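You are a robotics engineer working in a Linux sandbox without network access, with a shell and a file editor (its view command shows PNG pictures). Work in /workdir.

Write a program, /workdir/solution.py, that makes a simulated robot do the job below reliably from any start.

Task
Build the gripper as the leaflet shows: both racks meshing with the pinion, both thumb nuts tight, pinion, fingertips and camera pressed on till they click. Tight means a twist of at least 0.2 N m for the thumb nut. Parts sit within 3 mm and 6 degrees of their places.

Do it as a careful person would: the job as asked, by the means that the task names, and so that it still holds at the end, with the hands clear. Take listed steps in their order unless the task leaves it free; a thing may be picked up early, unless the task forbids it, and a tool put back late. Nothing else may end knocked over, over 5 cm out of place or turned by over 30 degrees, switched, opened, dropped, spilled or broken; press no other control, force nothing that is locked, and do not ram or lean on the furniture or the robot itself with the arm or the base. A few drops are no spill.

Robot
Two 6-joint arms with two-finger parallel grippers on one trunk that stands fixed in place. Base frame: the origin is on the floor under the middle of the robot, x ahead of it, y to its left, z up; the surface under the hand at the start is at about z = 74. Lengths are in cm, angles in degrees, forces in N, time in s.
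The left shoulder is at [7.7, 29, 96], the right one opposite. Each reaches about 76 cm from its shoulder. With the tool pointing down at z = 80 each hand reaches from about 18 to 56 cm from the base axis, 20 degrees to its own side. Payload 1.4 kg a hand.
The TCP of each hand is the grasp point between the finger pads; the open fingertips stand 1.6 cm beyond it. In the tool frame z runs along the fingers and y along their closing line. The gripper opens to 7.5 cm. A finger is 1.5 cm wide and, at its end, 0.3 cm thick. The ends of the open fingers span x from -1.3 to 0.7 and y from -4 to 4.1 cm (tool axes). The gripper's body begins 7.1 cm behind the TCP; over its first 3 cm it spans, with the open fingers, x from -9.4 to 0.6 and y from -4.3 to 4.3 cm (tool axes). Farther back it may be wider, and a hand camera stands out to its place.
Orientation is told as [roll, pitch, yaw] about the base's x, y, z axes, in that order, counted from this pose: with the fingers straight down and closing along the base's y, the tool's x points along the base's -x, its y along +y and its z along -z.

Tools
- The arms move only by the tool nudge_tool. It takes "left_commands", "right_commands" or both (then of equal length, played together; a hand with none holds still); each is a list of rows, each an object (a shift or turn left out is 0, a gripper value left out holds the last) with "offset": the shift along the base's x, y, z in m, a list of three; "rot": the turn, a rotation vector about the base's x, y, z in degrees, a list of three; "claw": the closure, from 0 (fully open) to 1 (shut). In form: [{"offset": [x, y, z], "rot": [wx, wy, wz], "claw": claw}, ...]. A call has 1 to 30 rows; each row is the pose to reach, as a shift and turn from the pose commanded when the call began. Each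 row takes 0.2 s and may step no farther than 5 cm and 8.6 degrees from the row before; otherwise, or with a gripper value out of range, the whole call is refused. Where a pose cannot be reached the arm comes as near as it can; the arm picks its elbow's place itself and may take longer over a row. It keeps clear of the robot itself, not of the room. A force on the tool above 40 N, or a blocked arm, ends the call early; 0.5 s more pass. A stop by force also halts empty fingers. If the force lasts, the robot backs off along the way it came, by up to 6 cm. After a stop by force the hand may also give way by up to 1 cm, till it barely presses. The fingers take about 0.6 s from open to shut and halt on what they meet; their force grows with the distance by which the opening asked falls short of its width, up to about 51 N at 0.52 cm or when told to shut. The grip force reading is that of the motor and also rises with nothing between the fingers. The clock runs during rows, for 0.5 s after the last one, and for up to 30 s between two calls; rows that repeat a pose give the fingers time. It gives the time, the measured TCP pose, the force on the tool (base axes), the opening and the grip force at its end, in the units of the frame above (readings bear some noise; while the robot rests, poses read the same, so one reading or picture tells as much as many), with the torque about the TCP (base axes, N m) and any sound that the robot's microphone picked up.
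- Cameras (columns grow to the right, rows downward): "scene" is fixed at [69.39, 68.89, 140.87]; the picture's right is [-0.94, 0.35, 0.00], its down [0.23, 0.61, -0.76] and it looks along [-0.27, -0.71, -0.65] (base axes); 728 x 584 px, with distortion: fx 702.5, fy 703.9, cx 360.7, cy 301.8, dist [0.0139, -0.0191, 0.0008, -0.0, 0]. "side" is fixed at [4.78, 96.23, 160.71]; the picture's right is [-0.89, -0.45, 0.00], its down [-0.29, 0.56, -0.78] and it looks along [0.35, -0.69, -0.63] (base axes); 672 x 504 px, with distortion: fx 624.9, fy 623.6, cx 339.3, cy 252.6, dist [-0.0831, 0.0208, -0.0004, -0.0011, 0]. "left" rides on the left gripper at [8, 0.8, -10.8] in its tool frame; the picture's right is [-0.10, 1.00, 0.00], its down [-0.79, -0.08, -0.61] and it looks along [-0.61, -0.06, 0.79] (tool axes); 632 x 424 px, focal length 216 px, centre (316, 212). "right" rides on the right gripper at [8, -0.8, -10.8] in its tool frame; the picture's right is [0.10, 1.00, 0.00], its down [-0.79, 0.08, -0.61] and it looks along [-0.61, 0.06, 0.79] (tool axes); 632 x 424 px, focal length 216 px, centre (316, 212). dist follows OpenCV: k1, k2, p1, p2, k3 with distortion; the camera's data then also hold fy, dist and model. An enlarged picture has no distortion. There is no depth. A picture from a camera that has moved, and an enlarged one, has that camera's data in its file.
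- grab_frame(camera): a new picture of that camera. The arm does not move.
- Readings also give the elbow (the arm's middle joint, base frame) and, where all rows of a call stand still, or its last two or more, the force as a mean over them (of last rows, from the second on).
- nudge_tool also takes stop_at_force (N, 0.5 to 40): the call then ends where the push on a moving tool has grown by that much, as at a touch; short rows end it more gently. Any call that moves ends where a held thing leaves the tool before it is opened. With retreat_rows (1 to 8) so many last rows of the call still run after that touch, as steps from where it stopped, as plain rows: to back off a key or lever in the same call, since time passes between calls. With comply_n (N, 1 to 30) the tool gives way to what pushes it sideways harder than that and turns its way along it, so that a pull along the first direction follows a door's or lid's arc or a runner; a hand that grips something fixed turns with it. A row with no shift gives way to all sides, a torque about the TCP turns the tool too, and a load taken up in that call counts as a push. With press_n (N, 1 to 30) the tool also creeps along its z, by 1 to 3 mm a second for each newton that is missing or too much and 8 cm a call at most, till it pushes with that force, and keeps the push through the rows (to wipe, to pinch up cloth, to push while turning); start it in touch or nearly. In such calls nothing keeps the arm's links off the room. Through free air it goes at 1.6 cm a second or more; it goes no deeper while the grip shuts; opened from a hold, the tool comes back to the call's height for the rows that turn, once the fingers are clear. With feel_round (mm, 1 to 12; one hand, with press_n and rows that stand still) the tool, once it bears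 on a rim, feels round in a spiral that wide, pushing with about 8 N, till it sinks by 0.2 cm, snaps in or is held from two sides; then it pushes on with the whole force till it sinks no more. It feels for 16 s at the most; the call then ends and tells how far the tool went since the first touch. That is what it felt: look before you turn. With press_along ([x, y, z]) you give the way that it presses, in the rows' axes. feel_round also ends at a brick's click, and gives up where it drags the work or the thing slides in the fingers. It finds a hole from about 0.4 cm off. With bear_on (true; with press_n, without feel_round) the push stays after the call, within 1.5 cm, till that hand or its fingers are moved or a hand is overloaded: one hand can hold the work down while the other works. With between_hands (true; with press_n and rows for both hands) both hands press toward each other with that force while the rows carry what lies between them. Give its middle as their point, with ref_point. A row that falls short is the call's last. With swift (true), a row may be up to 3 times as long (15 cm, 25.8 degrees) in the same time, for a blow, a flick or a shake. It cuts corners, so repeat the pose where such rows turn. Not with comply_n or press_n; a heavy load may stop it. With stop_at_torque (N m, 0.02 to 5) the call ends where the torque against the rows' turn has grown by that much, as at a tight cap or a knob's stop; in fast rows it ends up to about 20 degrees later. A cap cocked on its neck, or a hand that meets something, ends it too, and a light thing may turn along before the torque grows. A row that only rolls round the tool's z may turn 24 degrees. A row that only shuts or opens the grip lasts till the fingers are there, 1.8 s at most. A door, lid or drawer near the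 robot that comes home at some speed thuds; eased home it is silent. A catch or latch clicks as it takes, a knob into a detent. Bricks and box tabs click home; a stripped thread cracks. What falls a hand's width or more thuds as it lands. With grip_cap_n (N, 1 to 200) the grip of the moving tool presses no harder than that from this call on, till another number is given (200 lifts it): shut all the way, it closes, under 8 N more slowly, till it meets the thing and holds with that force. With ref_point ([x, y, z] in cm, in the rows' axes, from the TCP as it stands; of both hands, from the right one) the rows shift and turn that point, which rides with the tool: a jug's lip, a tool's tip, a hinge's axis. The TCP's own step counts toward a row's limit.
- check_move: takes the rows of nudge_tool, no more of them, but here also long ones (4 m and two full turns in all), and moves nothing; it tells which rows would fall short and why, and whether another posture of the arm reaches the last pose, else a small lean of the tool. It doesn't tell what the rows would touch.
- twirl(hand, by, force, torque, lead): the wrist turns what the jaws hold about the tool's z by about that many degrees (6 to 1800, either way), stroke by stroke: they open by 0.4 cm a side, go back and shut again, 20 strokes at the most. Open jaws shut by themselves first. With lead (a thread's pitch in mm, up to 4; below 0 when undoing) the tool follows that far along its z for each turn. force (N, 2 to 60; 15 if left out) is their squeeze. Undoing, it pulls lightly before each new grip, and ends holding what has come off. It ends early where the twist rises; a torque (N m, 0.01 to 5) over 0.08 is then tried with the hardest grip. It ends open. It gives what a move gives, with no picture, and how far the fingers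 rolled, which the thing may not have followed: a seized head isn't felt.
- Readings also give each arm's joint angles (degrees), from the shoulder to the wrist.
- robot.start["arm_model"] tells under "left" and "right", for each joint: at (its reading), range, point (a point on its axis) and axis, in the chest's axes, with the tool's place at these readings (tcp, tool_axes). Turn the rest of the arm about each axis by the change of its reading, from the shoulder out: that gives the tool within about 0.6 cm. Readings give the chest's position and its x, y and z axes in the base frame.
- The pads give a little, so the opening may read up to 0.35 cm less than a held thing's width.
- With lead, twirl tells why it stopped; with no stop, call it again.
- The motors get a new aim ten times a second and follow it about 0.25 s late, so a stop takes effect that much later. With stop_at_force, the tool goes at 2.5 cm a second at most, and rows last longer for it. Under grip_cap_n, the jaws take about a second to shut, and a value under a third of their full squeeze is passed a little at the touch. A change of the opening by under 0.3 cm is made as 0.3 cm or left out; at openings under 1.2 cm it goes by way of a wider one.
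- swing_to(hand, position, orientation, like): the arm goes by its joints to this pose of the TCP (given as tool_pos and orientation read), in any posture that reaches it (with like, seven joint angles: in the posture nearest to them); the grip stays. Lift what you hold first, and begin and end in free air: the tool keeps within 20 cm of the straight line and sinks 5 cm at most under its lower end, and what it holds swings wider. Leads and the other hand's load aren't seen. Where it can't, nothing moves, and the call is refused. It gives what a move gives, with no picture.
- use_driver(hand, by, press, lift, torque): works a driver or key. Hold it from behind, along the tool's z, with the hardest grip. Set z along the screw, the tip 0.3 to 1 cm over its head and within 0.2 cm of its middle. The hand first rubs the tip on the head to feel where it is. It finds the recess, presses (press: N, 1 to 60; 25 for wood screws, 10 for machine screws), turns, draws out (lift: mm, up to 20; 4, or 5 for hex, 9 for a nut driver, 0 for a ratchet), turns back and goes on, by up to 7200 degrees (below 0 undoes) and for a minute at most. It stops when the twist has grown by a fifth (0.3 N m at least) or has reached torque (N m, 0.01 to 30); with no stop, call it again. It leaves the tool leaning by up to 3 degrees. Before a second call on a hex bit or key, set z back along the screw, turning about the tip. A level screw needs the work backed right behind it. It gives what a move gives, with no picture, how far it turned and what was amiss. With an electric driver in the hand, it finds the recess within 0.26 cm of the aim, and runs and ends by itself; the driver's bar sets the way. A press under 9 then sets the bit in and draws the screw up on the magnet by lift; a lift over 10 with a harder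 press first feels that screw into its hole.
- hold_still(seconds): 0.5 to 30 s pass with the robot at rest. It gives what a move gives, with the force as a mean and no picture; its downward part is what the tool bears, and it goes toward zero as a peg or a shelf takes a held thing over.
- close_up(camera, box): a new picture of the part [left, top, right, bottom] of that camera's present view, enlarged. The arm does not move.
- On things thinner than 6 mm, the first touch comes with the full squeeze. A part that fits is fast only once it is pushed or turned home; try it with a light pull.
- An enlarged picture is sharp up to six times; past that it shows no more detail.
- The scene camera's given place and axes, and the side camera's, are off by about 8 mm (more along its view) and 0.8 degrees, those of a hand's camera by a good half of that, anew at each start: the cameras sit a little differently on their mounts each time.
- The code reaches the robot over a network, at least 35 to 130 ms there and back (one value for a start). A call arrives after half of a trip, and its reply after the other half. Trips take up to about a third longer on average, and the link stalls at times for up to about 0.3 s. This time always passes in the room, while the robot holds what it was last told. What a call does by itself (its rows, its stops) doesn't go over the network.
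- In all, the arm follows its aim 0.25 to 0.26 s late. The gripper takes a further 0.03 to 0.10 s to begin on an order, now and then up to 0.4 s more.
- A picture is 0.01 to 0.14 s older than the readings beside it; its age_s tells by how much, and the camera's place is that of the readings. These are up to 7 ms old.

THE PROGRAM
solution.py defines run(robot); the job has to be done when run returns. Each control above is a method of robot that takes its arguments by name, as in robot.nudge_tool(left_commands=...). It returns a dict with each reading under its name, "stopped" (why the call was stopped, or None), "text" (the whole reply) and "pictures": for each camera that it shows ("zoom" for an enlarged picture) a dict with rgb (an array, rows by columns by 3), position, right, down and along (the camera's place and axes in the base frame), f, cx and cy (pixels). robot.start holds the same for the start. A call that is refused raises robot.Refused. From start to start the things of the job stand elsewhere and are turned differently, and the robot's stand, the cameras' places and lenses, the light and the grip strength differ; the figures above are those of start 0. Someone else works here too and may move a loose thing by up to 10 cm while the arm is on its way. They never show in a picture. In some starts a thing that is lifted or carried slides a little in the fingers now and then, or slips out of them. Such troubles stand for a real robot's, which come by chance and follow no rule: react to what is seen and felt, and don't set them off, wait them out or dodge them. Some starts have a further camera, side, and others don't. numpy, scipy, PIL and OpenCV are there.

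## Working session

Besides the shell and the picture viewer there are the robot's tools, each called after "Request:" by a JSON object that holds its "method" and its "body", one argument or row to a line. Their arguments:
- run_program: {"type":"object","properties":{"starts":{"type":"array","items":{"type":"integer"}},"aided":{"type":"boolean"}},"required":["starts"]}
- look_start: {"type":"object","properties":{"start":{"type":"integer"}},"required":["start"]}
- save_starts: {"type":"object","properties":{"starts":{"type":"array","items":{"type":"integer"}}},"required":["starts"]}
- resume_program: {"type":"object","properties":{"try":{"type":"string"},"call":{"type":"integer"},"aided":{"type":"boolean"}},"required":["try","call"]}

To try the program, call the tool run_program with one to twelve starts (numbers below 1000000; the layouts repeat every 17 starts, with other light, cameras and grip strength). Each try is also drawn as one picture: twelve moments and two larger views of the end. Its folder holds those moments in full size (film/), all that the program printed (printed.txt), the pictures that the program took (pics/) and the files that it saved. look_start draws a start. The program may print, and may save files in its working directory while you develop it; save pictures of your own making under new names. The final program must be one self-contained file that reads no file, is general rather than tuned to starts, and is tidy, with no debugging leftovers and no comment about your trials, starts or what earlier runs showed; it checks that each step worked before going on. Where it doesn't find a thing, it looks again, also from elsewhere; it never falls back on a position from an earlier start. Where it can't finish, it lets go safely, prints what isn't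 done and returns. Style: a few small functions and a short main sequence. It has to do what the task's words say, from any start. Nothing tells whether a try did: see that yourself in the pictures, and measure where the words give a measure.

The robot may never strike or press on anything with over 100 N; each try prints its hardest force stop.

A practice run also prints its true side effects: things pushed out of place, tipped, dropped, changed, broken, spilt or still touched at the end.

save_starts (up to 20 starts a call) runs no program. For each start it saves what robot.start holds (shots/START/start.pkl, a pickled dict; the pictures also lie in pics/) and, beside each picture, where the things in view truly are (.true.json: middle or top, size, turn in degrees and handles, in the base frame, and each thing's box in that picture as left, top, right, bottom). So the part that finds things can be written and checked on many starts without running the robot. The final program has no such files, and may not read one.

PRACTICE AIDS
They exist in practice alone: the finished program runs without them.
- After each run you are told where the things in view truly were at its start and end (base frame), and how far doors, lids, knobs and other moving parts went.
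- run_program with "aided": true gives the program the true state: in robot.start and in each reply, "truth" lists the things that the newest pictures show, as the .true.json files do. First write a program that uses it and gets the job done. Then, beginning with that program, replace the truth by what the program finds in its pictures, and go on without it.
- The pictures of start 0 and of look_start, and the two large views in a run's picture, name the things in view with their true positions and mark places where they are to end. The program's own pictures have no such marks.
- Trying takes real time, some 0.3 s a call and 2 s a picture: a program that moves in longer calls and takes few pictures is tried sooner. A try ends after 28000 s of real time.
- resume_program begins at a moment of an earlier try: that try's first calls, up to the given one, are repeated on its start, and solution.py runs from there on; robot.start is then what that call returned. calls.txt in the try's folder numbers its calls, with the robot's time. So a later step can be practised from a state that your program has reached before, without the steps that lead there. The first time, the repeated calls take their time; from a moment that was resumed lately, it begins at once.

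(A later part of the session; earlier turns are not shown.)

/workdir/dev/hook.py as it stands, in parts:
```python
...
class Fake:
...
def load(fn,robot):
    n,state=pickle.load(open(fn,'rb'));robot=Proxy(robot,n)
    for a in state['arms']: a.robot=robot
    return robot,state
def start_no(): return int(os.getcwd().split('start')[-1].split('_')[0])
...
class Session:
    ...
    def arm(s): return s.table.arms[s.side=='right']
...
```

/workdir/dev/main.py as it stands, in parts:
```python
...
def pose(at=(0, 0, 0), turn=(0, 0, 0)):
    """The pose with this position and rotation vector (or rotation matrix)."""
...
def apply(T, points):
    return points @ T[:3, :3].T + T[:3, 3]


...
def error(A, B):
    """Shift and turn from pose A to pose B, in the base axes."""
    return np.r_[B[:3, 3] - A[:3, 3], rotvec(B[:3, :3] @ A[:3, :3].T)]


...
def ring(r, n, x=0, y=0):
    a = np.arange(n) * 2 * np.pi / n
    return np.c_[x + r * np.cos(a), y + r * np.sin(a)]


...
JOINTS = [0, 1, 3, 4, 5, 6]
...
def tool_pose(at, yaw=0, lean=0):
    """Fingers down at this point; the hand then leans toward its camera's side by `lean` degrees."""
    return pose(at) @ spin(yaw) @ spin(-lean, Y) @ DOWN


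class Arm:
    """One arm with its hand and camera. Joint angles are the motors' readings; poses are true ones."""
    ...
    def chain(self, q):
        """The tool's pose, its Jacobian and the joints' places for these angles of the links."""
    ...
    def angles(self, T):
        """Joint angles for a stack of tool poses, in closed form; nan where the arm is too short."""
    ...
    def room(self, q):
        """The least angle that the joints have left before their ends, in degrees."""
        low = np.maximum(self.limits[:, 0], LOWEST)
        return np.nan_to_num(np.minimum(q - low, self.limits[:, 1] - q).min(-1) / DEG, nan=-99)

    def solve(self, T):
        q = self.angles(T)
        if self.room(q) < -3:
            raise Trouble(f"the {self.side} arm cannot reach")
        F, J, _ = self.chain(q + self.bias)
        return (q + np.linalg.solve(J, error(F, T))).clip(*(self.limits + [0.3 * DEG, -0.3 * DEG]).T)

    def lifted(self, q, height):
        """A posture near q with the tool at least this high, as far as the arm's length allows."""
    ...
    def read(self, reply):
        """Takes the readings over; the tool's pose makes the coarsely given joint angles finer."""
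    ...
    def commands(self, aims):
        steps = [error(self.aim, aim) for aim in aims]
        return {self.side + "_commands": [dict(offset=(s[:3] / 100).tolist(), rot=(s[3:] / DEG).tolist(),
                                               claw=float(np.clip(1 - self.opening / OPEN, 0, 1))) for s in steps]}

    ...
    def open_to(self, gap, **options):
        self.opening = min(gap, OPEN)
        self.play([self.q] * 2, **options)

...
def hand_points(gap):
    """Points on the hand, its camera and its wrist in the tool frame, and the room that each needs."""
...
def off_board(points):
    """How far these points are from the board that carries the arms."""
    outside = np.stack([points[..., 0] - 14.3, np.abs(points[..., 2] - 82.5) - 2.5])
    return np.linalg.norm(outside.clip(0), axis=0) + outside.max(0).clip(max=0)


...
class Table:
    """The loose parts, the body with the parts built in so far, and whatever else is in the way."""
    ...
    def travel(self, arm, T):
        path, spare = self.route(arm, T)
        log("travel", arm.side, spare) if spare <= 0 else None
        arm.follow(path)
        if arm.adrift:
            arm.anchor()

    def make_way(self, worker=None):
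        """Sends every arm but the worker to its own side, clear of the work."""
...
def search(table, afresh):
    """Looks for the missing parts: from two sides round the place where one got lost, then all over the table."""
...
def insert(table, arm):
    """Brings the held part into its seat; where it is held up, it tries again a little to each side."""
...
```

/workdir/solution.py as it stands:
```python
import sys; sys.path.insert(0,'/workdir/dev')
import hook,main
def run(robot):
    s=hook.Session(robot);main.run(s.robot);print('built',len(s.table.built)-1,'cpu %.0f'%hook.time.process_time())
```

```bash
cd /workdir && cat dev/rep.py dev/around.py dev/oor.py; for s in 35 36 37 44; do echo == $s; grep -n "out of reach" runs/039_start$s/replies.txt | cut -c1-260 | head -5; done; grep -h heard runs/039_*/log.txt | sed 's/^#[0-9]* //' | sort | uniq -c
```

```text
import re,sys,ast
def calls(run):
    out={}
    for m in re.finditer(r'^#(\d+) (\w+) (\{.*?\}) rows=(\d+)\n(.*?)(?=^#\d+ |\Z)',open(f'/workdir/runs/{run}/replies.txt').read(),re.S|re.M):
        d=dict(n=int(m[1]),tool=m[2],args=m[3],rows=int(m[4]),extra=[])
        for l in m[5].splitlines():
            k,_,v=l.partition(': ')
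            try: d[k]=ast.literal_eval(v)
            except Exception: d['extra'].append(l)
        out[d['n']]=d
    return out
if __name__=='__main__':
    C=calls(sys.argv[1]);side=sys.argv[2]
    for n in range(int(sys.argv[3]),int(sys.argv[4])+1):
        c=C[n]
        if 't' in c and side+'_tool_pos' in c: print(n,c['args'][1:-1][:22],c['rows'],c['t'],c[side+'_tool_pos'],c[side+'_orientation'],'F',c[side+'_wrist_force'],c[side+'_torque'],'gap',c[side+'_finger_gap'],c[side+'_grip_force'],[e[:50] for e in c['extra'] if not e.startswith('stops so')] or '')
import sys;from rep import calls
run,side,n=sys.argv[1],sys.argv[2],int(sys.argv[3]);C=calls(run);print(run)
for k in range(n-int(sys.argv[4]),n+1):
    c=C[k]
    if side+'_tool_pos' in c: print(' ',k,c['rows'],c[side+'_tool_pos'],c[side+'_orientation'],'q',[v for i,v in enumerate(c[side+'_joint angles']) if i!=2],'F',c[side+'_wrist_force'],'gap',c[side+'_finger_gap'],[e[:110] for e in c['extra'] if not e.startswith('stops so') and 'allow a turn' not in e] or '')
from hook import *
from main import *
import re
for f in sorted(sum((glob.glob(f'/workdir/runs/{a}_*/replies.txt') for a in sys.argv[1:]),[])):
    s=int(f.split('start')[1].split('/')[0])
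    for b in open(f).read().split('\n#'):
        m=re.search(r'(left|right) hand out of reach.*',b)
        if not m: continue
        h=m[1];arm=Arm(Fake(s%17),h);q=np.radians(eval(re.search(h+r'_joint angles: (.*)',b)[1]))[JOINTS];gap=float(re.search(h+r'_finger_gap: (.*)',b)[1])
        P=hand_points(gap)[0];d=off_board(apply(arm.chain(q)[0],P))
        print(s,b.split('\n')[0][:40],m[0][50:150],np.degrees(q).round(),arm.chain(q)[0][:3,3],'gap',gap,'d %.1f'%d.min(),P[d.argmin()],'open %.1f'%off_board(apply(arm.chain(q)[0],hand_points(7.5)[0])).min())
print(np.degrees(arm.limits).T)
== 35
8858:left hand out of reach, approached as far as the arm can: row 24 (row 24: the arm would meet the robot's body; short by 0.4 cm and 1.0 degrees)
10013:right hand out of reach, approached as far as the arm can: row 4 (row 4: the arm would meet the robot's body; short by 0.9 cm and 5.0 degrees)
10097:right hand out of reach, approached as far as the arm can: row 2 (row 2: the arm would meet the robot's body; short by 0.8 cm and 2.0 degrees)
10181:right hand out of reach, approached as far as the arm can: row 2 (row 2: the arm would meet the robot's body; short by 0.9 cm and 2.0 degrees)
10267:right hand out of reach, approached as far as the arm can: row 1 (row 1: the arm would meet the robot's body; short by 0.3 cm and 0.0 degrees)
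== 36
1426:left hand out of reach, approached as far as the arm can: row 15 (row 15: the arm would meet the robot's body; short by 0.6 cm and 0.0 degrees)
1812:left hand out of reach, approached as far as the arm can: row 15 (row 15: the arm would meet the robot's body; short by 1.0 cm and 9.0 degrees)
1961:left hand out of reach, approached as far as the arm can: row 1 (row 1: the arm would meet the robot's body; short by 0.5 cm and 1.0 degrees)
2422:left hand out of reach, approached as far as the arm can: row 21 (row 21: the arm would meet the robot's body; short by 0.7 cm and 6.0 degrees)
2548:left hand out of reach, approached as far as the arm can: row 25 (row 25: the arm would meet the robot's body; short by 0.3 cm and 0.0 degrees)
== 37
12992:left hand out of reach, approached as far as the arm can: row 4 (row 4: the arm would meet the robot's body; short by 0.1 cm and 5.0 degrees)
13395:left hand out of reach, approached as far as the arm can: row 4 (row 4: the arm would meet the robot's body; short by 0.1 cm and 6.0 degrees)
== 44
5479:left hand out of reach, approached as far as the arm can: row 18 (row 18: the arm would meet the robot's body; short by 0.9 cm and 1.0 degrees)
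5626:left hand out of reach, approached as far as the arm can: row 26 (row 26: the arm would meet the robot's body; short by 0.4 cm and 1.0 degrees)
5773:left hand out of reach, approached as far as the arm can: row 4 (row 4: the arm would meet the robot's body; short by 0.7 cm and 1.0 degrees)
5920:left hand out of reach, approached as far as the arm can: row 22 (row 22: the arm would meet the robot's body; short by 0.7 cm and 1.0 degrees)
7705:right hand out of reach, approached as far as the arm can: row 9 (row 9: the arm would meet the robot's body; short by 1.2 cm and 3.0 degrees)
     17 stopped: None heard: snap
```

```bash
cd /workdir/dev && python3 - <<'EOF'
from hook import *
from main import *
import re
for f in sorted(glob.glob('/workdir/runs/039_*/replies.txt')):
    s=int(f.split('start')[1].split('/')[0])
    for b in open(f).read().split('\n#'):
        m=re.search(r'(left|right) hand out of reach.*',b)
        if not m: continue
        h=m[1];arm=Arm(Fake(s%17),h);q=np.radians(eval(re.search(h+r'_joint angles: (.*)',b)[1]))[JOINTS];gap=float(re.search(h+r'_finger_gap: (.*)',b)[1])
        P=hand_points(gap)[0];T=arm.chain(q)[0];W=apply(T,P);d=off_board(W)
        near=W[W[:,0]<19]
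        print(s,b.split('\n')[0][:5],m[0][-38:-8],np.degrees(q).round().astype(int),T[:3,3].round(1),'gap',gap,'d %.1f'%d.min(),P[d.argmin()].round(1),W[d.argmin()].round(1),'| minx',P[W[:,0].argmin()].round(1),W[W[:,0].argmin()].round(1))
EOF
ls /workdir/runs/038*; cat /workdir/runs/038*/printed.txt | head -60; ls /workdir/runs/038*/*.py 2>/dev/null
```

```text
34 1930  body; short by 1.0 cm and 3.0  [-30  20 158   2  52  92] [ 28.5 -27.3  78.6] gap 2.1 d 3.2 [ -9.4  -4.6 -10. ] [ 17.5 -36.4  80.9] | minx [ -6.8  -4.2 -23. ] [ 15.  -41.8  92.7]
34 1936  body; short by 1.9 cm and 6.0  [-30  20 158   2  52  92] [ 28.4 -27.2  78.6] gap 2.1 d 3.1 [ -9.4  -4.6 -10. ] [ 17.4 -36.4  80.8] | minx [ -6.8  -4.2 -23. ] [ 14.9 -41.8  92.7]
35 738 n body; short by 0.4 cm and 1.0  [ 99   0 120  72 150 106] [14.6  5.1 96.2] gap 3.2 d 8.0 [ 10.4   2.  -11.9] [-0.8  7.2 93. ] | minx [  0.4   0.  -23. ] [ -5.6   5.7 107.2]
35 817 n body; short by 0.9 cm and 5.0  [107 -22 123  66 117  53] [ 4.5 -9.3 98.2] gap 3.95 d 11.3 [0.7 2.3 1.6] [ 3.  -7.8 96.3] | minx [ 10.4   2.  -11.9] [ -7.  -19.1 103.1]
35 821 n body; short by 0.8 cm and 2.0  [106 -22 123  66 117  53] [ 4.6 -9.4 98. ] gap 3.95 d 11.2 [0.7 2.3 1.6] [ 3.1 -7.8 96.2] | minx [ 10.4   2.  -11.9] [ -6.9 -19.  103.1]
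35 825 n body; short by 0.9 cm and 2.0  [106 -22 123  66 117  53] [ 4.6 -9.3 98. ] gap 3.95 d 11.2 [0.7 2.3 1.6] [ 3.1 -7.8 96.2] | minx [ 10.4   2.  -11.9] [ -7.  -19.  103.1]
35 829 n body; short by 0.3 cm and 0.0  [106 -22 123  66 117  53] [ 4.6 -9.4 98. ] gap 3.95 d 11.2 [0.7 2.3 1.6] [ 3.1 -7.8 96.2] | minx [ 10.4   2.  -11.9] [ -7.  -19.  103.1]
35 833 n body; short by 0.4 cm and 1.0  [106 -22 123  66 117  53] [ 4.5 -9.4 98. ] gap 3.95 d 11.2 [0.7 2.3 1.6] [ 3.1 -7.8 96.2] | minx [ 10.4   2.  -11.9] [ -7.  -19.  103.1]
35 837 n body; short by 0.8 cm and 2.0  [106 -22 123  66 117  53] [ 4.6 -9.3 98. ] gap 3.95 d 11.2 [0.7 2.3 1.6] [ 3.1 -7.8 96.2] | minx [ 10.4   2.  -11.9] [ -7.  -19.  103.1]
35 841 n body; short by 0.4 cm and 1.0  [106 -22 123  66 117  53] [ 4.6 -9.4 98. ] gap 3.95 d 11.2 [0.7 2.3 1.6] [ 3.1 -7.8 96.2] | minx [ 10.4   2.  -11.9] [ -7.  -19.  103.1]
35 845 n body; short by 0.4 cm and 1.0  [106 -22 123  66 117  53] [ 4.6 -9.4 98. ] gap 3.95 d 11.2 [0.7 2.3 1.6] [ 3.1 -7.8 96.2] | minx [ 10.4   2.  -11.9] [ -7.  -19.  103.1]
36 110 n body; short by 0.6 cm and 0.0  [ 20  -3 144  42  83  65] [20.  18.5 83.7] gap 3.8 d 3.5 [ 0.7  3.1 -2.2] [17.6 20.4 86. ] | minx [ 10.4   2.  -11.9] [12.6 13.7 96.9]
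36 132 n body; short by 1.0 cm and 9.0  [  1   7 135  58  67 -12] [18.8 24.1 86.4] gap 3.8 d 3.4 [ 0.7 -1.9  1.6] [17.6 22.  86.1] | minx [ 10.4  -2.  -11.9] [ 12.7  29.1 100.2]
36 140 n body; short by 0.5 cm and 1.0  [ 13   6 144  42  74  56] [19.  18.7 82.7] gap 3.8 d 2.3 [0.7 2.2 1.6] [16.6 19.4 81.5] | minx [ 10.4   2.  -11.9] [13.6 15.9 97.4]
36 171 n body; short by 0.7 cm and 6.0  [  0  30 131  56  59  22] [19.  20.1 83.5] gap 3.8 d 2.2 [0.7 2.2 1.6] [16.5 20.9 82.6] | minx [0.7 2.2 1.6] [16.5 20.9 82.6]
36 177 n body; short by 0.3 cm and 0.0  [ 12   5 144  42  74  56] [19.  18.9 82.8] gap 3.8 d 2.4 [0.7 2.2 1.6] [16.7 19.7 81.6] | minx [ 10.4   2.  -11.9] [13.7 16.1 97.5]
36 183 n body; short by 0.4 cm and 1.0  [ -1  35 131  54  58  32] [19.2 19.5 82.2] gap 3.8 d 2.3 [0.7 2.2 1.6] [16.6 19.9 81.7] | minx [0.7 2.2 1.6] [16.6 19.9 81.7]
37 973 n body; short by 0.1 cm and 5.0  [ 63  35  96  50  91 -92] [27.9 -2.5 82. ] gap 2.34 d 4.4 [-9.4 -3.8 -5.6] [17.8 -3.2 87.6] | minx [ -9.4  -4.6 -10. ] [17.4 -2.6 92. ]
37 994 n body; short by 0.1 cm and 6.0  [ 63  35  96  51  91 -92] [27.8 -2.4 82.1] gap 2.31 d 4.4 [-9.4 -3.8 -5.6] [17.8 -3.3 87.7] | minx [-9.4 -4.6 -7.1] [17.4 -2.6 89.2]
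44 428 n body; short by 0.9 cm and 1.0  [ 32  15 123  66  78  27] [17.4 16.6 87.9] gap 3.2 d 2.5 [ 0.7 -1.9  1.6] [16.  14.8 86.7] | minx [ 10.4  -2.  -11.9] [ 13.2  14.6 103.1]
44 435 n body; short by 0.4 cm and 1.0  [  8  33 130  52  59  42] [19.2 17.  81.8] gap 3.22 d 2.5 [0.7 1.9 1.6] [16.8 17.3 81.3] | minx [0.7 1.9 1.6] [16.8 17.3 81.3]
44 442 n body; short by 0.7 cm and 1.0  [ 30  24 127  52  78  26] [18.1 16.9 81.7] gap 3.22 d 2.5 [ 0.7 -1.9  1.6] [16.8 15.  80.6] | minx [ 10.4  -2.  -11.9] [13.9 15.  96.9]
44 449 n body; short by 0.7 cm and 1.0  [ -4  21 149  32  52  61] [19.6 17.6 81.6] gap 3.2 d 2.9 [ 0.7  3.6 -4.3] [17.1 21.  85.4] | minx [ 0.7  4.2 -5.6] [16.9 22.  86.4]
44 588 n body; short by 1.2 cm and 3.0  [121 -12 118  75 138  81] [ 3.5 -7.5 99. ] gap 7.5 d 11.9 [0.7 4.  1.6] [ 1.7 -4.1 96.9] | minx [ -2.    4.2 -23. ] [-12.8 -11.6 115.4]
44 592 n body; short by 0.8 cm and 2.0  [121 -12 118  76 137  81] [ 3.4 -7.6 99. ] gap 7.5 d 11.8 [0.7 4.  1.6] [ 1.7 -4.2 96.8] | minx [ -2.    4.2 -23. ] [-12.9 -11.6 115.4]
44 596 n body; short by 0.8 cm and 2.0  [121 -12 118  76 137  81] [ 3.4 -7.6 99. ] gap 7.5 d 11.8 [0.7 4.  1.6] [ 1.7 -4.2 96.8] | minx [ -2.    4.2 -23. ] [-12.9 -11.6 115.4]
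44 600 n body; short by 0.9 cm and 2.0  [121 -12 118  76 137  80] [ 3.4 -7.6 99. ] gap 7.5 d 11.8 [0.7 4.  1.6] [ 1.7 -4.2 96.8] | minx [ -2.    4.2 -23. ] [-12.9 -11.6 115.3]
44 604 n body; short by 0.8 cm and 2.0  [121 -12 118  76 137  80] [ 3.5 -7.7 99. ] gap 7.5 d 11.8 [0.7 4.  1.6] [ 1.7 -4.3 96.8] | minx [ -2.    4.2 -23. ] [-12.9 -11.7 115.3]
44 608 n body; short by 0.9 cm and 2.0  [121 -12 118  76 137  80] [ 3.5 -7.7 99. ] gap 7.5 d 11.8 [0.7 4.  1.6] [ 1.7 -4.3 96.8] | minx [ -2.    4.2 -23. ] [-12.9 -11.7 115.3]
44 612 n body; short by 0.8 cm and 2.0  [121 -12 118  76 137  80] [ 3.5 -7.7 98.9] gap 7.5 d 11.8 [0.7 4.  1.6] [ 1.7 -4.3 96.8] | minx [ -2.    4.2 -23. ] [-12.9 -11.7 115.3]
44 616 n body; short by 0.8 cm and 2.0  [121 -12 118  76 137  80] [ 3.5 -7.7 99. ] gap 7.5 d 11.8 [0.7 4.  1.6] [ 1.8 -4.4 96.8] | minx [ -2.    4.2 -23. ] [-12.9 -11.7 115.3]
board.pkl
calls.txt
film
film.png
pics
printed.txt
solution.py
left hand would fall short: row 6, 7, 8, 9, 10, 11, 12, 13, 14, 15, 16, 17, 18, 19, 20, 21, 22, 23, 24, 25, 26, 27, 28, 29 (row 6: the arm would meet the robot's body; short by 0.5 cm and 0.0 degrees; no clear posture reaches the last pose from here)
left hand would fall short: row 16, 17, 18, 19, 20, 21, 22, 23, 24, 25, 26, 27, 28, 29 (row 16: the arm would meet the robot's body; short by 0.8 cm and 0.0 degrees; no clear posture reaches the last pose from here)
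/workdir/runs/038_start2/solution.py
```

```bash
cd /workdir && cat runs/038_start2/solution.py; python3 -c "
import cv2,numpy as np
a=cv2.imread('start0/pics/000_scene.png');b=cv2.imread('runs/039_start35/film/'+sorted(__import__('os').listdir('runs/039_start35/film'))[-1]);print(a.shape,b.shape,sorted(__import__('os').listdir('runs/039_start35/film')))
c=cv2.imread('start0/pics/000_side.png');c=cv2.resize(c,None,fx=584/504,fy=584/504)
cv2.imwrite('m.png',np.hstack([a,c]))"
```

```text
import sys; sys.path.insert(0,'/workdir/dev')
from hook import *
from main import *
def run(robot):
    arms=[Arm(robot,h) for h in('left','right')];tb=Table(arms);tb.make_way(arms[0]);arm=arms[0]
    arm.open_to(4.1);out=[]
    tb.travel(arm,tool_pose([32,8,92]))
    for yaw,lean,z in product(range(-150,91,30),(-40,-30,-15,0,20,40),(76,80)):
        xs=30-.5*np.arange(29);Ts=[tool_pose([x,8,z],yaw,lean) for x in xs];q=arm.angles(np.array(Ts))
        if arm.room(q)[0]<1: continue
        r=robot.check_move(**arm.commands(Ts))
        out.append((yaw,lean,z,q,r['text']))
    pickle.dump(out,open('board.pkl','wb'));print(out[5][-1]);print(out[40][-1])
(584, 728, 3) (400, 640, 3) ['00_0s.png', '01_41s.png', '02_94s.png', '03_132s.png', '04_198s.png', '05_289s.png', '06_408s.png', '07_566s.png', '08_782s.png', '09_914s.png', '10_1073s.png', '11_1215s.png']
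```

View /workdir/m.png

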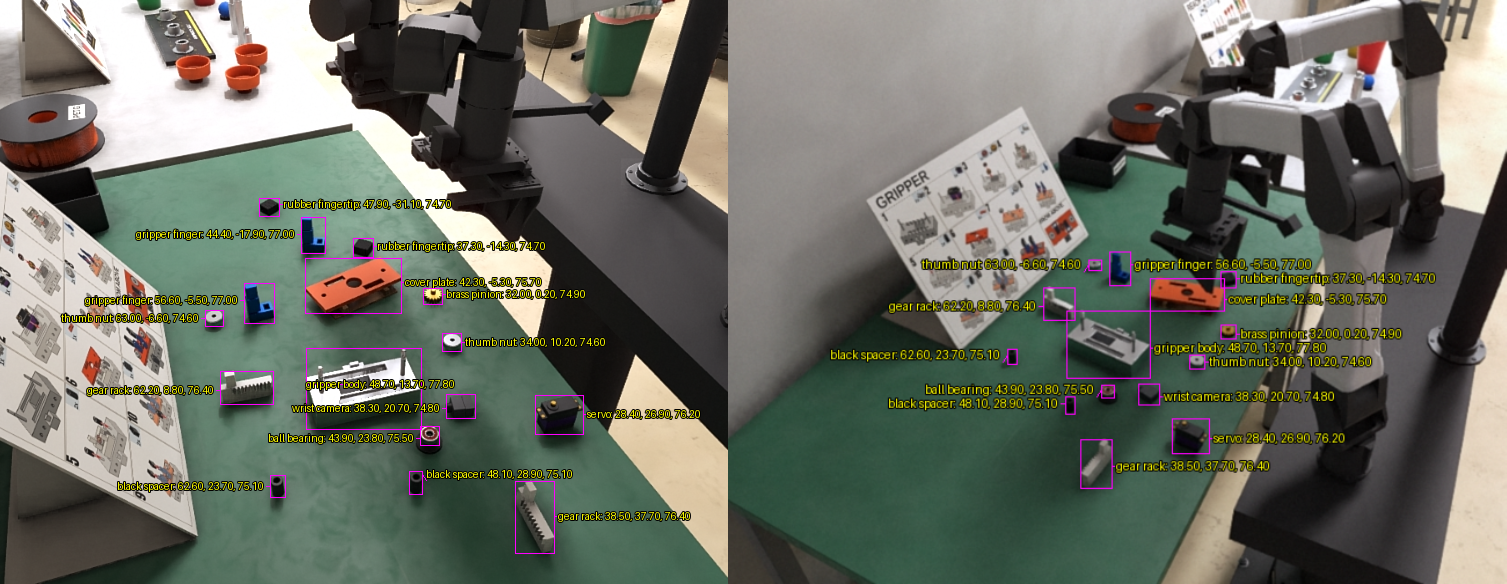

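```bash
cd /workdir && cat > solution.py <<'EOF'
import sys; sys.path.insert(0,'/workdir/dev')
from hook import *
from main import *
def run(robot):
    s=start_no();arms=[Arm(robot,h) for h in('left','right')];tb=Table(arms);arm=arms[s%2];sg=1-2*(s%2);tb.make_way(arm)
    gap=(3.2,3.2,7.5,5.5)[s%4];arm.open_to(gap);out=[];rnd=np.random.default_rng(s)
    tb.travel(arm,tool_pose([33,sg*15,92]))
    while len(out)<450:
        kind=rnd.integers(3)
        if kind==0: T=tool_pose(rnd.uniform([13,-15,75],[24,55,88])*[1,sg,1],rnd.uniform(-180,180),rnd.uniform(-45,45))
        elif kind==1: T=tool_pose(rnd.uniform([17,-15,75],[28,55,86])*[1,sg,1],rnd.uniform(-180,180),rnd.uniform(-25,25))
        else: T=tool_pose(rnd.uniform([-5,-15,85],[25,60,105])*[1,sg,1],rnd.uniform(-180,180),rnd.uniform(-20,65))
        if arm.room(arm.angles(T))<1: continue
        q1=arm.solve(T);q0=arm.lifted(q1,T[2,3]+4)
        F=pose([9,0,2])@T
        if kind<2 and arm.room(arm.angles(F))>0: q0=arm.solve(F)
        Q=np.vstack([np.linspace(arm.q,q0,11)[1:],np.linspace(q0,q1,21)[1:]]) if kind<2 else np.linspace(arm.q,q1,31)[1:]
        try: r=robot.check_move(**arm.commands([arm.chain(q)[0] for q in Q]))
        except robot.Refused as e: print(e);continue
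        out.append((Q,r['text']))
    pickle.dump((arm.side,gap,out),open('probe.pkl','wb'));print(r.keys(),out[5][-1],out[6][-1],out[7][-1],sep='\n')
EOF
```

```text
(no output)
```

Request:
{"method": "run_program", "body": {
  "starts": [0,1,2,3]
}}

```text
start 0: the program ran to its end; ended at 37 s after 454 calls; force stops 0; side effects: none; picture: runs/040_start0/film.png
truly, at the start (base frame, cm): gripper body middle [48.7, 13.7, 77.8], turned -6.0 degrees; servo middle [28.4, 26.9, 76.2], turned 175.0 degrees; ball bearing middle [43.9, 23.8, 75.5], turned -61.0 degrees; cover plate middle [42.3, -5.3, 75.7], turned 12.0 degrees; gear rack middle [62.2, 8.8, 76.4], turned 173.0 degrees; black spacer middle [62.6, 23.7, 75.1], turned 83.0 degrees; gripper finger middle [44.4, -17.9, 77.0], turned 67.0 degrees; gear rack middle [38.5, 37.7, 76.4], turned 85.0 degrees; black spacer middle [48.1, 28.9, 75.1], turned -94.0 degrees; gripper finger middle [56.6, -5.5, 77.0], turned 88.0 degrees; brass pinion middle [32.0, 0.2, 74.9], turned -159.0 degrees; thumb nut middle [34.0, 10.2, 74.6], turned -147.0 degrees; rubber fingertip middle [37.3, -14.3, 74.7], turned -119.0 degrees; thumb nut middle [63.0, -6.6, 74.6], turned 66.0 degrees; rubber fingertip middle [47.9, -31.1, 74.7], turned -46.0 degrees; wrist camera middle [38.3, 20.7, 74.8], turned 76.0 degrees
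truly, at the end (base frame, cm): gripper body middle [48.7, 13.7, 77.8], turned -6.0 degrees; servo middle [28.4, 26.9, 76.2], turned 175.0 degrees; ball bearing middle [43.9, 23.8, 75.5], turned -61.0 degrees; cover plate middle [42.3, -5.3, 75.7], turned 12.0 degrees; gear rack middle [62.2, 8.8, 76.4], turned 173.0 degrees; black spacer middle [62.6, 23.7, 75.1], turned 83.0 degrees; gripper finger middle [44.4, -17.9, 77.0], turned 67.0 degrees; gear rack middle [38.5, 37.7, 76.4], turned 85.0 degrees; black spacer middle [48.1, 28.9, 75.1], turned -94.0 degrees; gripper finger middle [56.6, -5.5, 77.0], turned 88.0 degrees; brass pinion middle [32.0, 0.2, 74.9], turned -159.0 degrees; thumb nut middle [34.0, 10.2, 74.6], turned -147.0 degrees; rubber fingertip middle [37.3, -14.3, 74.7], turned -119.0 degrees; thumb nut middle [63.0, -6.6, 74.6], turned 66.0 degrees; rubber fingertip middle [47.9, -31.1, 74.7], turned -46.0 degrees; wrist camera middle [38.3, 20.7, 74.8], turned 76.0 degrees
dict_keys(['stopped', 'text', 'left hand would fall short', 'pictures'])
every row is in reach
left hand would fall short: row 14, 15, 16, 17, 18, 19, 20, 21, 22, 23, 24, 25, 26, 27, 28, 29, 30 (row 14: the arm would meet the robot's body; short by 0.5 cm and 0.0 degrees; no clear posture reaches the last pose from here)
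every row is in reach

start 1: the program ran to its end; ended at 36 s after 453 calls; force stops 0; side effects: none; picture: runs/040_start1/film.png
truly, at the start (base frame, cm): gripper body middle [42.8, 17.0, 77.8], turned -23.0 degrees; servo middle [57.5, 26.6, 76.2], turned -172.0 degrees; ball bearing middle [39.0, 35.4, 75.5], turned -63.0 degrees; cover plate middle [44.3, 2.2, 75.7], turned 10.0 degrees; gear rack middle [52.0, 33.6, 76.4], turned -144.0 degrees; black spacer middle [31.4, 4.0, 75.1], turned -82.0 degrees; gripper finger middle [50.6, -13.6, 77.0], turned -89.0 degrees; gear rack middle [27.7, 25.5, 76.4], turned -65.0 degrees; black spacer middle [53.9, 45.4, 75.1], turned -179.0 degrees; gripper finger middle [56.6, 11.3, 77.0], turned -57.0 degrees; brass pinion middle [49.5, 42.4, 74.9], turned -126.0 degrees; thumb nut middle [51.6, -8.4, 74.6], turned 66.0 degrees; rubber fingertip middle [40.1, -6.1, 74.7], turned -31.0 degrees; thumb nut middle [32.1, 18.8, 74.6], turned 87.0 degrees; rubber fingertip middle [62.5, -4.7, 74.7], turned -56.0 degrees; wrist camera middle [58.5, 35.1, 74.8], turned 56.0 degrees
truly, at the end (base frame, cm): gripper body middle [42.8, 17.0, 77.8], turned -23.0 degrees; servo middle [57.5, 26.6, 76.2], turned -172.0 degrees; ball bearing middle [39.0, 35.4, 75.5], turned -63.0 degrees; cover plate middle [44.3, 2.2, 75.7], turned 10.0 degrees; gear rack middle [52.0, 33.6, 76.4], turned -144.0 degrees; black spacer middle [31.4, 4.0, 75.1], turned -82.0 degrees; gripper finger middle [50.6, -13.6, 77.0], turned -89.0 degrees; gear rack middle [27.7, 25.5, 76.4], turned -65.0 degrees; black spacer middle [53.9, 45.4, 75.1], turned -179.0 degrees; gripper finger middle [56.6, 11.3, 77.0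], turned -57.0 degrees; brass pinion middle [49.5, 42.4, 74.9], turned -126.0 degrees; thumb nut middle [51.6, -8.4, 74.6], turned 66.0 degrees; rubber fingertip middle [40.1, -6.1, 74.7], turned -31.0 degrees; thumb nut middle [32.1, 18.8, 74.6], turned 87.0 degrees; rubber fingertip middle [62.5, -4.7, 74.7], turned -56.0 degrees; wrist camera middle [58.5, 35.1, 74.8], turned 56.0 degrees
dict_keys(['stopped', 'text', 'every row is in reach', 'pictures'])
every row is in reach
right hand would fall short: row 15, 16, 17, 18, 19, 20, 21, 22, 23, 24, 25, 26, 27, 28, 29, 30 (row 15: the arm would meet the robot's body; short by 0.3 cm and 0.0 degrees; no clear posture reaches the last pose from here)
every row is in reach

start 2: the program ran to its end; ended at 38 s after 453 calls; force stops 0; side effects: none; picture: runs/040_start2/film.png
truly, at the start (base frame, cm): gripper body middle [42.4, 6.4, 77.8], turned 95.0 degrees; servo middle [19.2, 18.3, 76.2], turned -134.0 degrees; ball bearing middle [31.4, 20.1, 75.5], turned -87.0 degrees; cover plate middle [37.6, -13.4, 75.7], turned 21.0 degrees; gear rack middle [37.7, 26.6, 76.4], turned -72.0 degrees; black spacer middle [22.4, -8.3, 75.1], turned -41.0 degrees; gripper finger middle [28.2, 4.6, 77.0], turned -169.0 degrees; gear rack middle [27.2, 15.8, 76.4], turned -179.0 degrees; black spacer middle [44.2, 32.2, 75.1], turned -70.0 degrees; gripper finger middle [35.1, -30.2, 77.0], turned 83.0 degrees; brass pinion middle [37.1, 16.9, 74.9], turned 140.0 degrees; thumb nut middle [22.5, 8.3, 74.6], turned 122.0 degrees; rubber fingertip middle [51.4, -12.7, 74.7], turned -119.0 degrees; thumb nut middle [28.3, -1.3, 74.6], turned -4.0 degrees; rubber fingertip middle [17.6, -4.4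, 74.7], turned -50.0 degrees; wrist camera middle [50.6, -4.8, 74.8], turned -73.0 degrees
truly, at the end (base frame, cm): gripper body middle [42.4, 6.4, 77.8], turned 95.0 degrees; servo middle [19.2, 18.3, 76.2], turned -134.0 degrees; ball bearing middle [31.4, 20.1, 75.5], turned -87.0 degrees; cover plate middle [37.6, -13.4, 75.7], turned 21.0 degrees; gear rack middle [37.7, 26.6, 76.4], turned -72.0 degrees; black spacer middle [22.4, -8.3, 75.1], turned -41.0 degrees; gripper finger middle [28.2, 4.6, 77.0], turned -169.0 degrees; gear rack middle [27.2, 15.8, 76.4], turned -179.0 degrees; black spacer middle [44.2, 32.2, 75.1], turned -70.0 degrees; gripper finger middle [35.1, -30.2, 77.0], turned 83.0 degrees; brass pinion middle [37.1, 16.9, 74.9], turned 140.0 degrees; thumb nut middle [22.5, 8.3, 74.6], turned 122.0 degrees; rubber fingertip middle [51.4, -12.7, 74.7], turned -119.0 degrees; thumb nut middle [28.3, -1.3, 74.6], turned -4.0 degrees; rubber fingertip middle [17.6, -4.4, 74.7], turned -50.0 degrees; wrist camera middle [50.6, -4.8, 74.8], turned -73.0 degrees
dict_keys(['stopped', 'text', 'left hand would fall short', 'pictures'])
every row is in reach
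every row is in reach
every row is in reach

start 3: the program ran to its end; ended at 47 s after 454 calls; force stops 0; side effects: none; picture: runs/040_start3/film.png
truly, at the start (base frame, cm): gripper body middle [29.1, -3.1, 77.8], turned -94.0 degrees; servo middle [23.4, 22.1, 76.2], turned -11.0 degrees; ball bearing middle [37.3, 13.3, 75.5], turned -68.0 degrees; cover plate middle [42.1, -6.7, 75.7], turned 34.0 degrees; gear rack middle [42.4, 21.3, 76.4], turned -175.0 degrees; black spacer middle [56.1, 12.2, 75.1], turned 57.0 degrees; gripper finger middle [56.9, -6.6, 77.0], turned -38.0 degrees; gear rack middle [46.6, 4.9, 76.4], turned -59.0 degrees; black spacer middle [39.8, 7.1, 75.1], turned -128.0 degrees; gripper finger middle [23.3, -21.5, 77.0], turned -14.0 degrees; brass pinion middle [21.3, 4.4, 74.9], turned -50.0 degrees; thumb nut middle [35.4, -23.9, 74.6], turned -3.0 degrees; rubber fingertip middle [55.6, -21.0, 74.7], turned -36.0 degrees; thumb nut middle [22.5, 14.2, 74.6], turned -106.0 degrees; rubber fingertip middle [35.6, -16.3, 74.7], turned -98.0 degrees; wrist camera middle [35.2, 18.9, 74.8], turned 2.0 degrees
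truly, at the end (base frame, cm): gripper body middle [29.1, -3.1, 77.8], turned -94.0 degrees; servo middle [23.4, 22.1, 76.2], turned -11.0 degrees; ball bearing middle [37.3, 13.3, 75.5], turned -68.0 degrees; cover plate middle [42.1, -6.7, 75.7], turned 34.0 degrees; gear rack middle [42.4, 21.3, 76.4], turned -175.0 degrees; black spacer middle [56.1, 12.2, 75.1], turned 57.0 degrees; gripper finger middle [56.9, -6.6, 77.0], turned -38.0 degrees; gear rack middle [46.6, 4.9, 76.4], turned -59.0 degrees; black spacer middle [39.8, 7.1, 75.1], turned -128.0 degrees; gripper finger middle [23.3, -21.5, 77.0], turned -14.0 degrees; brass pinion middle [21.3, 4.4, 74.9], turned -50.0 degrees; thumb nut middle [35.4, -23.9, 74.6], turned -3.0 degrees; rubber fingertip middle [55.6, -21.0, 74.7], turned -36.0 degrees; thumb nut middle [22.5, 14.2, 74.6], turned -106.0 degrees; rubber fingertip middle [35.6, -16.3, 74.7], turned -98.0 degrees; wrist camera middle [35.2, 18.9, 74.8], turned 2.0 degrees
dict_keys(['stopped', 'text', 'right hand would fall short', 'pictures'])
every row is in reach
right hand would fall short: row 30 (row 30: the arm would meet the robot's body; short by 0.3 cm and 0.0 degrees; no clear posture reaches the last pose from here)
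right hand would fall short: row 30 (row 30: the arm would meet the robot's body; short by 0.4 cm and 0.0 degrees; no clear posture reaches the last pose from here; it does with the tool turned by [-24.0, 3.0, 18.0] degrees about the base axes)
```

```bash
cd /workdir/dev && cat > t_probe.py <<'EOF'
from hook import *
from main import *
import re,collections
def data():
    OK,BAD=[],[];why=collections.Counter()
    for s in range(4):
        side,gap,out=pickle.load(open(f'/workdir/runs/040_start{s}/probe.pkl','rb'));arm=Arm(Fake(s),side)
        for Q,t in out:
            m=re.search(r'\(row (\d+): ([^;]*); short by ([\d.]+) cm and ([\d.]+)',t)
            k=int(m[1])-1 if m else 30
            if m: why[m[2]]+=1
            if k>1: OK.append((arm,gap,Q[k-1]))
            if m and 'body' in m[2] and k>0:
                a,b=arm.chain(Q[k-1])[0],arm.chain(Q[k])[0];e=error(a,b);L=np.linalg.norm(e[:3])
                f=np.clip(1-float(m[3])/max(L,1e-3),0,1)
                BAD.append((arm,gap,Q[k],Q[k-1]+f*(Q[k]-Q[k-1]),L))
    return OK,BAD,why
if __name__=='__main__':
    OK,BAD,why=data();print(why)
    G=collections.defaultdict(list);odd=[]
    for arm,gap,q,qb,L in BAD:
        P=hand_points(gap)[0];T=arm.chain(q)[0];W=apply(T,P);d=off_board(W);i=d.argmin();p=P[i]
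        part='cam' if p[0]>2 and p[2]<-7 else 'wrist' if p[2]<-10.5 else 'railback' if p[2]<-5 and p[0]<-5 else 'railfront' if p[2]<-5 else 'finger'
        base=np.hypot(W[:,0]-arm.pivots[0][0],W[:,1]-arm.pivots[0][1]);mast=np.hypot(W[:,0]+7,W[:,1]).min()
        if d[i]<4.5: G[part].append(d[i])
        if d[i]>2.2: odd.append((round(d[i],1),part,arm.side[0],np.degrees(q).round().astype(int).tolist(),'base %.1f'%base.min(),P[base.argmin()].round().tolist(),'z%.0f'%W[base.argmin(),2],'mast %.1f'%mast))
    for k,v in G.items(): print(k,len(v),np.percentile(v,[0,10,50,75,90,97,100]).round(1))
    print(len(odd),len(BAD),arm.pivots[:2]);pickle.dump(odd,open('/tmp/odd.pkl','wb'))
    for o in sorted(odd,key=lambda o:o[0])[::max(1,len(odd)//60)]: print(*o)
EOF
python3 t_probe.py
```

```text
Counter({"the arm would meet the robot's body": 753, 'joint 6 at its end (1 is at the shoulder)': 22, 'joint 4 at its end (1 is at the shoulder)': 5})
railback 199 [-2.2  0.1  1.3  1.6  1.8  2.1  2.4]
finger 297 [-1.6  0.8  1.7  1.9  2.6  4.   4.4]
railfront 80 [-1.8  1.1  1.5  1.6  1.7  1.9  3.9]
cam 88 [-2.5 -0.1  0.5  1.1  1.5  2.5  3.9]
143 753 [[  6.   -30.    91.91]
 [  7.99 -29.8   96.  ]]
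2.3 railback l [70, 53, 68, 57, 76, -82] base 42.5 [-4.0, -5.0, -23.0] z103 mast 25.0
2.3 finger l [76, 7, 132, 35, 109, -79] base 21.1 [-1.0, -6.0, -7.0] z91 mast 13.5
2.3 finger l [-38, -8, 149, 39, 93, 89] base 12.1 [-4.0, 6.0, -7.0] z90 mast 42.3
2.3 finger r [9, -4, 151, 43, 67, -115] base 10.4 [-7.0, 5.0, -6.0] z89 mast 30.3
2.3 finger r [69, 44, 83, 40, 74, -49] base 36.9 [10.0, 2.0, -12.0] z88 mast 26.2
2.4 finger r [111, -26, 144, 51, 95, 25] base 5.1 [10.0, -2.0, -12.0] z99 mast 8.3
2.4 finger l [58, 24, 119, 30, 70, -67] base 27.0 [1.0, -6.0, -7.0] z86 mast 20.6
2.4 finger r [49, -26, 150, 72, 130, 114] base 6.1 [1.0, -5.0, -6.0] z92 mast 21.5
2.5 finger r [55, 27, 121, 27, 52, -82] base 27.6 [-4.0, 5.0, -23.0] z99 mast 21.0
2.5 finger r [70, 41, 86, 52, 88, -56] base 34.7 [10.0, 2.0, -12.0] z93 mast 22.9
2.5 cam r [21, -46, 165, 29, 124, 38] base 4.6 [-2.0, -4.0, -23.0] z105 mast 27.2
2.8 finger r [82, 14, 108, 60, 96, 87] base 27.1 [-2.0, -5.0, -7.0] z97 mast 3.4
3.1 finger l [85, -38, 152, 67, 104, -63] base 5.5 [-1.0, -5.0, -10.0] z99 mast 18.2
3.1 finger l [80, -10, 136, 64, 83, 32] base 8.7 [10.0, 2.0, -12.0] z104 mast 13.0
3.2 finger r [97, -1, 123, 55, 83, -68] base 20.2 [1.0, 5.0, -10.0] z100 mast 4.2
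3.3 finger l [102, 1, 129, 47, 141, 76] base 20.2 [1.0, 5.0, -10.0] z96 mast 2.3
3.4 finger l [93, 20, 99, 63, 89, 14] base 20.1 [10.0, 2.0, -12.0] z102 mast 4.0
3.6 finger l [71, -41, 148, 66, 95, 34] base 4.4 [7.0, 2.0, -12.0] z100 mast 20.9
3.7 finger l [119, -37, 147, 55, 64, -59] base 7.5 [-4.0, -5.0, -23.0] z113 mast 14.1
3.8 finger r [83, 17, 100, 64, 108, 71] base 28.0 [1.0, -5.0, -7.0] z98 mast 4.8
3.9 railfront r [-12, -12, 156, 26, 93, 18] base 4.1 [10.0, -2.0, -12.0] z91 mast 31.3
3.9 finger l [32, -33, 149, 62, 95, -98] base 6.4 [-7.0, -6.0, -7.0] z95 mast 28.0
4.0 finger l [-11, 4, 142, 43, 90, 1] base 6.0 [10.0, 1.0, -12.0] z96 mast 34.8
4.0 finger r [102, -7, 126, 64, 106, 66] base 15.1 [1.0, -5.0, -6.0] z97 mast 5.5
4.2 finger l [82, -2, 130, 21, 56, -43] base 21.0 [-2.0, -4.0, -23.0] z108 mast 4.3
4.3 finger l [41, -28, 142, 50, 82, -13] base 3.6 [10.0, -2.0, -12.0] z99 mast 26.5
4.4 finger l [-60, -32, 142, 71, 98, 100] base 6.3 [-5.0, 6.0, -7.0] z99 mast 38.9
4.5 finger r [-24, -7, 148, 32, 92, 12] base 5.8 [10.0, -2.0, -12.0] z93 mast 35.1
4.7 finger r [105, -15, 134, 62, 98, -37] base 10.0 [10.0, 2.0, -12.0] z104 mast 8.7
4.8 finger r [-47, -20, 136, 62, 90, -4] base 3.5 [10.0, 1.0, -12.0] z103 mast 35.6
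4.9 finger l [101, -9, 136, 12, 111, 22] base 18.3 [-0.0, 2.0, -23.0] z108 mast 4.4
5.0 finger r [98, 5, 115, 55, 127, 62] base 22.4 [10.0, -2.0, -12.0] z96 mast 1.6
5.2 finger r [-14, -44, 152, 72, 141, 85] base 4.1 [-4.0, -5.0, -17.0] z106 mast 31.4
5.3 finger l [92, -26, 141, 34, 81, -6] base 8.8 [10.0, -2.0, -12.0] z97 mast 4.4
5.3 finger r [23, -35, 142, 70, 92, 37] base 5.5 [7.0, -2.0, -12.0] z103 mast 22.6
5.4 finger r [82, -36, 142, 71, 94, 49] base 5.1 [1.0, -5.0, -7.0] z99 mast 17.9
5.6 finger r [121, -39, 142, 71, 96, 43] base 5.3 [1.0, -5.0, -7.0] z99 mast 13.1
5.9 finger r [99, 20, 93, 74, 109, 109] base 28.2 [-9.0, -5.0, -6.0] z101 mast 2.8
6.1 finger r [-33, -39, 150, 64, 77, 100] base 5.8 [-4.0, -5.0, -23.0] z112 mast 36.0
6.2 finger l [120, -33, 138, 78, 100, 95] base 5.5 [-3.0, 6.0, -6.0] z99 mast 14.4
6.2 finger r [29, -27, 140, 52, 91, 10] base 3.5 [10.0, -2.0, -12.0] z100 mast 28.1
6.4 finger l [33, -52, 144, 74, 103, 38] base 1.8 [-2.0, 4.0, -23.0] z116 mast 23.7
6.5 finger l [-42, -45, 147, 74, 81, 103] base 4.0 [-4.0, 5.0, -23.0] z114 mast 36.4
6.6 finger r [-37, -43, 144, 54, 107, 27] base 4.0 [10.0, -2.0, -12.0] z98 mast 33.2
6.7 finger r [39, -37, 139, 75, 85, -58] base 5.0 [1.0, 5.0, -7.0] z100 mast 23.6
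6.8 finger l [33, -38, 140, 80, 86, -71] base 5.0 [-1.0, -5.0, -7.0] z101 mast 25.4
6.9 finger l [-27, -21, 147, 34, 93, 7] base 6.2 [10.0, 2.0, -12.0] z95 mast 36.3
7.0 finger r [78, 5, 110, 65, 89, 85] base 24.3 [-4.0, -5.0, -23.0] z116 mast 4.2
7.4 finger l [25, -17, 143, 42, 93, 16] base 5.9 [10.0, 2.0, -12.0] z96 mast 27.6
7.5 finger r [-59, -40, 142, 50, 102, 21] base 4.1 [10.0, -2.0, -12.0] z99 mast 36.0
7.6 finger l [-57, -56, 143, 77, 119, 57] base 1.0 [-4.0, 5.0, -23.0] z116 mast 31.7
7.8 cam l [90, -30, 150, 1, 81, -5] base 11.5 [-0.0, -2.0, -23.0] z108 mast 4.8
8.1 finger r [43, -25, 135, 81, 84, 28] base 5.1 [7.0, -2.0, -12.0] z108 mast 22.6
8.6 finger r [110, -29, 134, 80, 90, 10] base 0.5 [9.0, -2.0, -10.0] z106 mast 13.9
8.7 finger r [99, 2, 110, 73, 88, 22] base 12.9 [10.0, -2.0, -12.0] z108 mast 3.9
8.9 cam l [-14, -20, 146, 36, 93, 8] base 6.1 [10.0, 2.0, -12.0] z95 mast 34.6
9.3 cam l [-22, -33, 146, 40, 65, -18] base 5.1 [10.0, -2.0, -12.0] z96 mast 36.8
9.3 finger r [98, 1, 108, 82, 119, 100] base 19.5 [-2.0, -5.0, -6.0] z103 mast 2.8
9.6 finger l [-55, -47, 141, 80, 78, 104] base 3.2 [-4.0, 5.0, -23.0] z117 mast 35.8
9.6 finger l [90, 32, 69, 84, 87, 35] base 28.0 [10.0, 2.0, -12.0] z109 mast 2.7
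9.7 finger r [100, 37, 62, 82, 103, -69] base 37.0 [1.0, 5.0, -10.0] z106 mast 8.3
9.7 finger r [103, -22, 132, 32, 109, 22] base 13.9 [10.0, -2.0, -12.0] z98 mast 5.0
9.9 finger r [97, 10, 102, 73, 107, -73] base 24.3 [1.0, 5.0, -6.0] z102 mast 3.2
10.2 finger l [78, 7, 101, 73, 86, 77] base 24.9 [1.0, 5.0, -10.0] z107 mast 4.4
10.9 finger l [87, -52, 149, 31, 101, 9] base 4.2 [-0.0, 2.0, -23.0] z111 mast 11.9
11.1 finger l [95, -6, 110, 73, 89, 0] base 10.3 [10.0, 1.0, -12.0] z109 mast 3.9
12.2 finger r [11, -40, 136, 59, 64, -12] base 2.1 [10.0, 2.0, -12.0] z102 mast 29.6
12.8 finger r [46, -62, 136, 66, 90, 0] base 0.1 [0.0, 0.0, -19.0] z114 mast 24.9
13.7 finger l [88, -7, 105, 84, 65, -95] base 18.9 [-4.0, -5.0, -17.0] z118 mast 5.1
14.1 finger l [62, -69, 136, 67, 76, -8] base 0.4 [5.0, 0.0, -12.0] z105 mast 18.1
14.8 finger l [100, -5, 101, 70, 103, 41] base 17.1 [10.0, 2.0, -12.0] z109 mast 4.5
15.4 finger l [103, -21, 114, 63, 104, 26] base 10.3 [10.0, 2.0, -12.0] z108 mast 5.0
```

```bash
cd /workdir/dev && cat > t_probe2.py <<'EOF'
from t_probe import *
OK,BAD,why=data()
def box(x0,x1,y0,y1,z0,z1,n=4):
    g=np.array(list(product(*[np.linspace(0,1,n)]*3)));g=g[((g==0)|(g==1)).sum(1)>=2]
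    return np.array([x0,y0,z0])+g*[x1-x0,y1-y0,z1-z0]
names='m fx0 fx1 ft fz1 rx0 rx1 ry rz0 rz1 cx0 cx1 cy cz0 cz1 base mx mast'.split()
x0=np.array([1.5,-2.6,.7,.8,1.55,-9.4,.7,5,-10,-5.6,7,10.4,2,-13,-10,5,-7,4])
def dist(x,T,gap,side):
    p=dict(zip(names,x));out=[]
    for g in np.unique(gap):
        P=np.vstack([box(p['fx0'],p['fx1'],k*g/2,k*(g/2+p['ft']),-5,p['fz1'],3) for k in(1,-1)]+[box(p['rx0'],p['rx1'],-p['ry'],p['ry'],p['rz0'],p['rz1']),box(p['cx0'],p['cx1'],-p['cy'],p['cy'],p['cz0'],p['cz1'],3),[(-4.4+a,b,z) for z in (-12,-16,-20,-23) for a,b in ring(3.1 if z>-16 else 4.8,8)]])
        k=gap==g;W=P@T[k][:,:3,:3].swapaxes(1,2)+T[k][:,None,:3,3]
        d=np.stack([off_board(W).min(1)-p['m'],np.hypot(W[...,0]-6,np.abs(W[...,1])-30).min(1)-p['base'],np.hypot(W[...,0]-p['mx'],W[...,1]).min(1)-p['mast']],1)
        out.append((np.flatnonzero(k),d))
    D=np.zeros((len(T),3))
    for k,d in out: D[k]=d
    return D
B=[b for b in BAD if b[4]<1.2];TB=np.array([a.chain(qb)[0] for a,g,q,qb,L in B]);GB=np.array([b[1] for b in B])
print(len(B))
from scipy.optimize import least_squares
r=least_squares(lambda x:np.r_[dist(x,TB,GB,0).min(1)/.15,(x-x0)/2],x0,loss='soft_l1')
print(dict(zip(names,r.x.round(1))));D=dist(r.x,TB,GB,0)
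for k in range(3): print(k,(D.argmin(1)==k).sum(),np.percentile(D.min(1)[D.argmin(1)==k],[0,3,10,50,90,97,100]).round(1))
TA=np.array([a.chain(q)[0] for a,g,q,qb,L in BAD]);D=dist(r.x,TA,np.array([b[1] for b in BAD]),0)
for k in range(3): print('bad',k,(D.argmin(1)==k).sum(),np.percentile(D.min(1)[D.argmin(1)==k],[50,90,97,100]).round(1))
for i in np.argsort(-D.min(1))[:14]: print(D[i].round(1),np.degrees(BAD[i][2]).round(),TA[i][:3,3].round())
EOF
python3 t_probe2.py
```

```text
617
{'m': np.float64(-1.9), 'fx0': np.float64(-5.2), 'fx1': np.float64(4.6), 'ft': np.float64(6.1), 'fz1': np.float64(4.3), 'rx0': np.float64(-13.5), 'rx1': np.float64(1.7), 'ry': np.float64(10.9), 'rz0': np.float64(-11.1), 'rz1': np.float64(-1.4), 'cx0': np.float64(3.3), 'cx1': np.float64(13.9), 'cy': np.float64(4.2), 'cz0': np.float64(-8.8), 'cz1': np.float64(-15.4), 'base': np.float64(1.5), 'mx': np.float64(-4.2), 'mast': np.float64(1.0)}
0 533 [-0.6 -0.6 -0.5 -0.   0.7  1.1  2. ]
1 71 [-1.2 -1.  -0.7 -0.   1.   1.1  1.9]
2 13 [-0.4 -0.4 -0.3 -0.   1.7  2.3  2.6]
bad 0 619 [-0.1  0.7  1.1  2.1]
bad 1 87 [-0.1  0.9  1.3  2.3]
bad 2 47 [0.5 1.8 2.7 3.1]
[3.9 4.  3.1] [100.  43.  59.  77.  88. -71.] [  2. -14.  92.]
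[10.   5.1  2.9] [ 95.  -6. 110.  73.  89.  -0.] [ 4.  9. 98.]
[10.3 14.1  2.4] [ 94.  15.  86.  80.  85. -74.] [ 6.  3. 98.]
[ 6.4  2.3 15.5] [ 49. -31. 135.  72.  89.   2.] [13. 22. 94.]
[2.1 3.1 3.9] [100.  33.  77.  66. 131.  79.] [ 6. 13. 92.]
[ 2.3 14.5  2. ] [93. 20. 99. 63. 89. 14.] [ 3.  0. 90.]
[2.8 5.9 1.9] [105. -15. 134.  62.  98. -37.] [  7. -14.  92.]
[7.5 5.5 1.8] [100.  37.  62.  82. 103. -69.] [ 7. 12. 96.]
[1.8 1.8 3.8] [ 96.  47.  59.  83. 102. -43.] [  8. -10.  91.]
[ 1.7  4.2 31. ] [-18.  29. 120.  74. 100. -11.] [18. 38. 87.]
[ 1.6 12.1 12.2] [ 51.  22. 117.  52.  84.  30.] [18. -9. 83.]
[ 1.6 19.9  8.2] [ 59.  31. 101.  56.  83.  40.] [18. -1. 84.]
[ 8.7 10.3  1.6] [ 95.   7. 101.  70.  90.  12.] [ 3. -3. 96.]
[ 1.6  9.3 13.2] [ 75.  54.  86.  39. 120. -91.] [29.  9. 77.]
```

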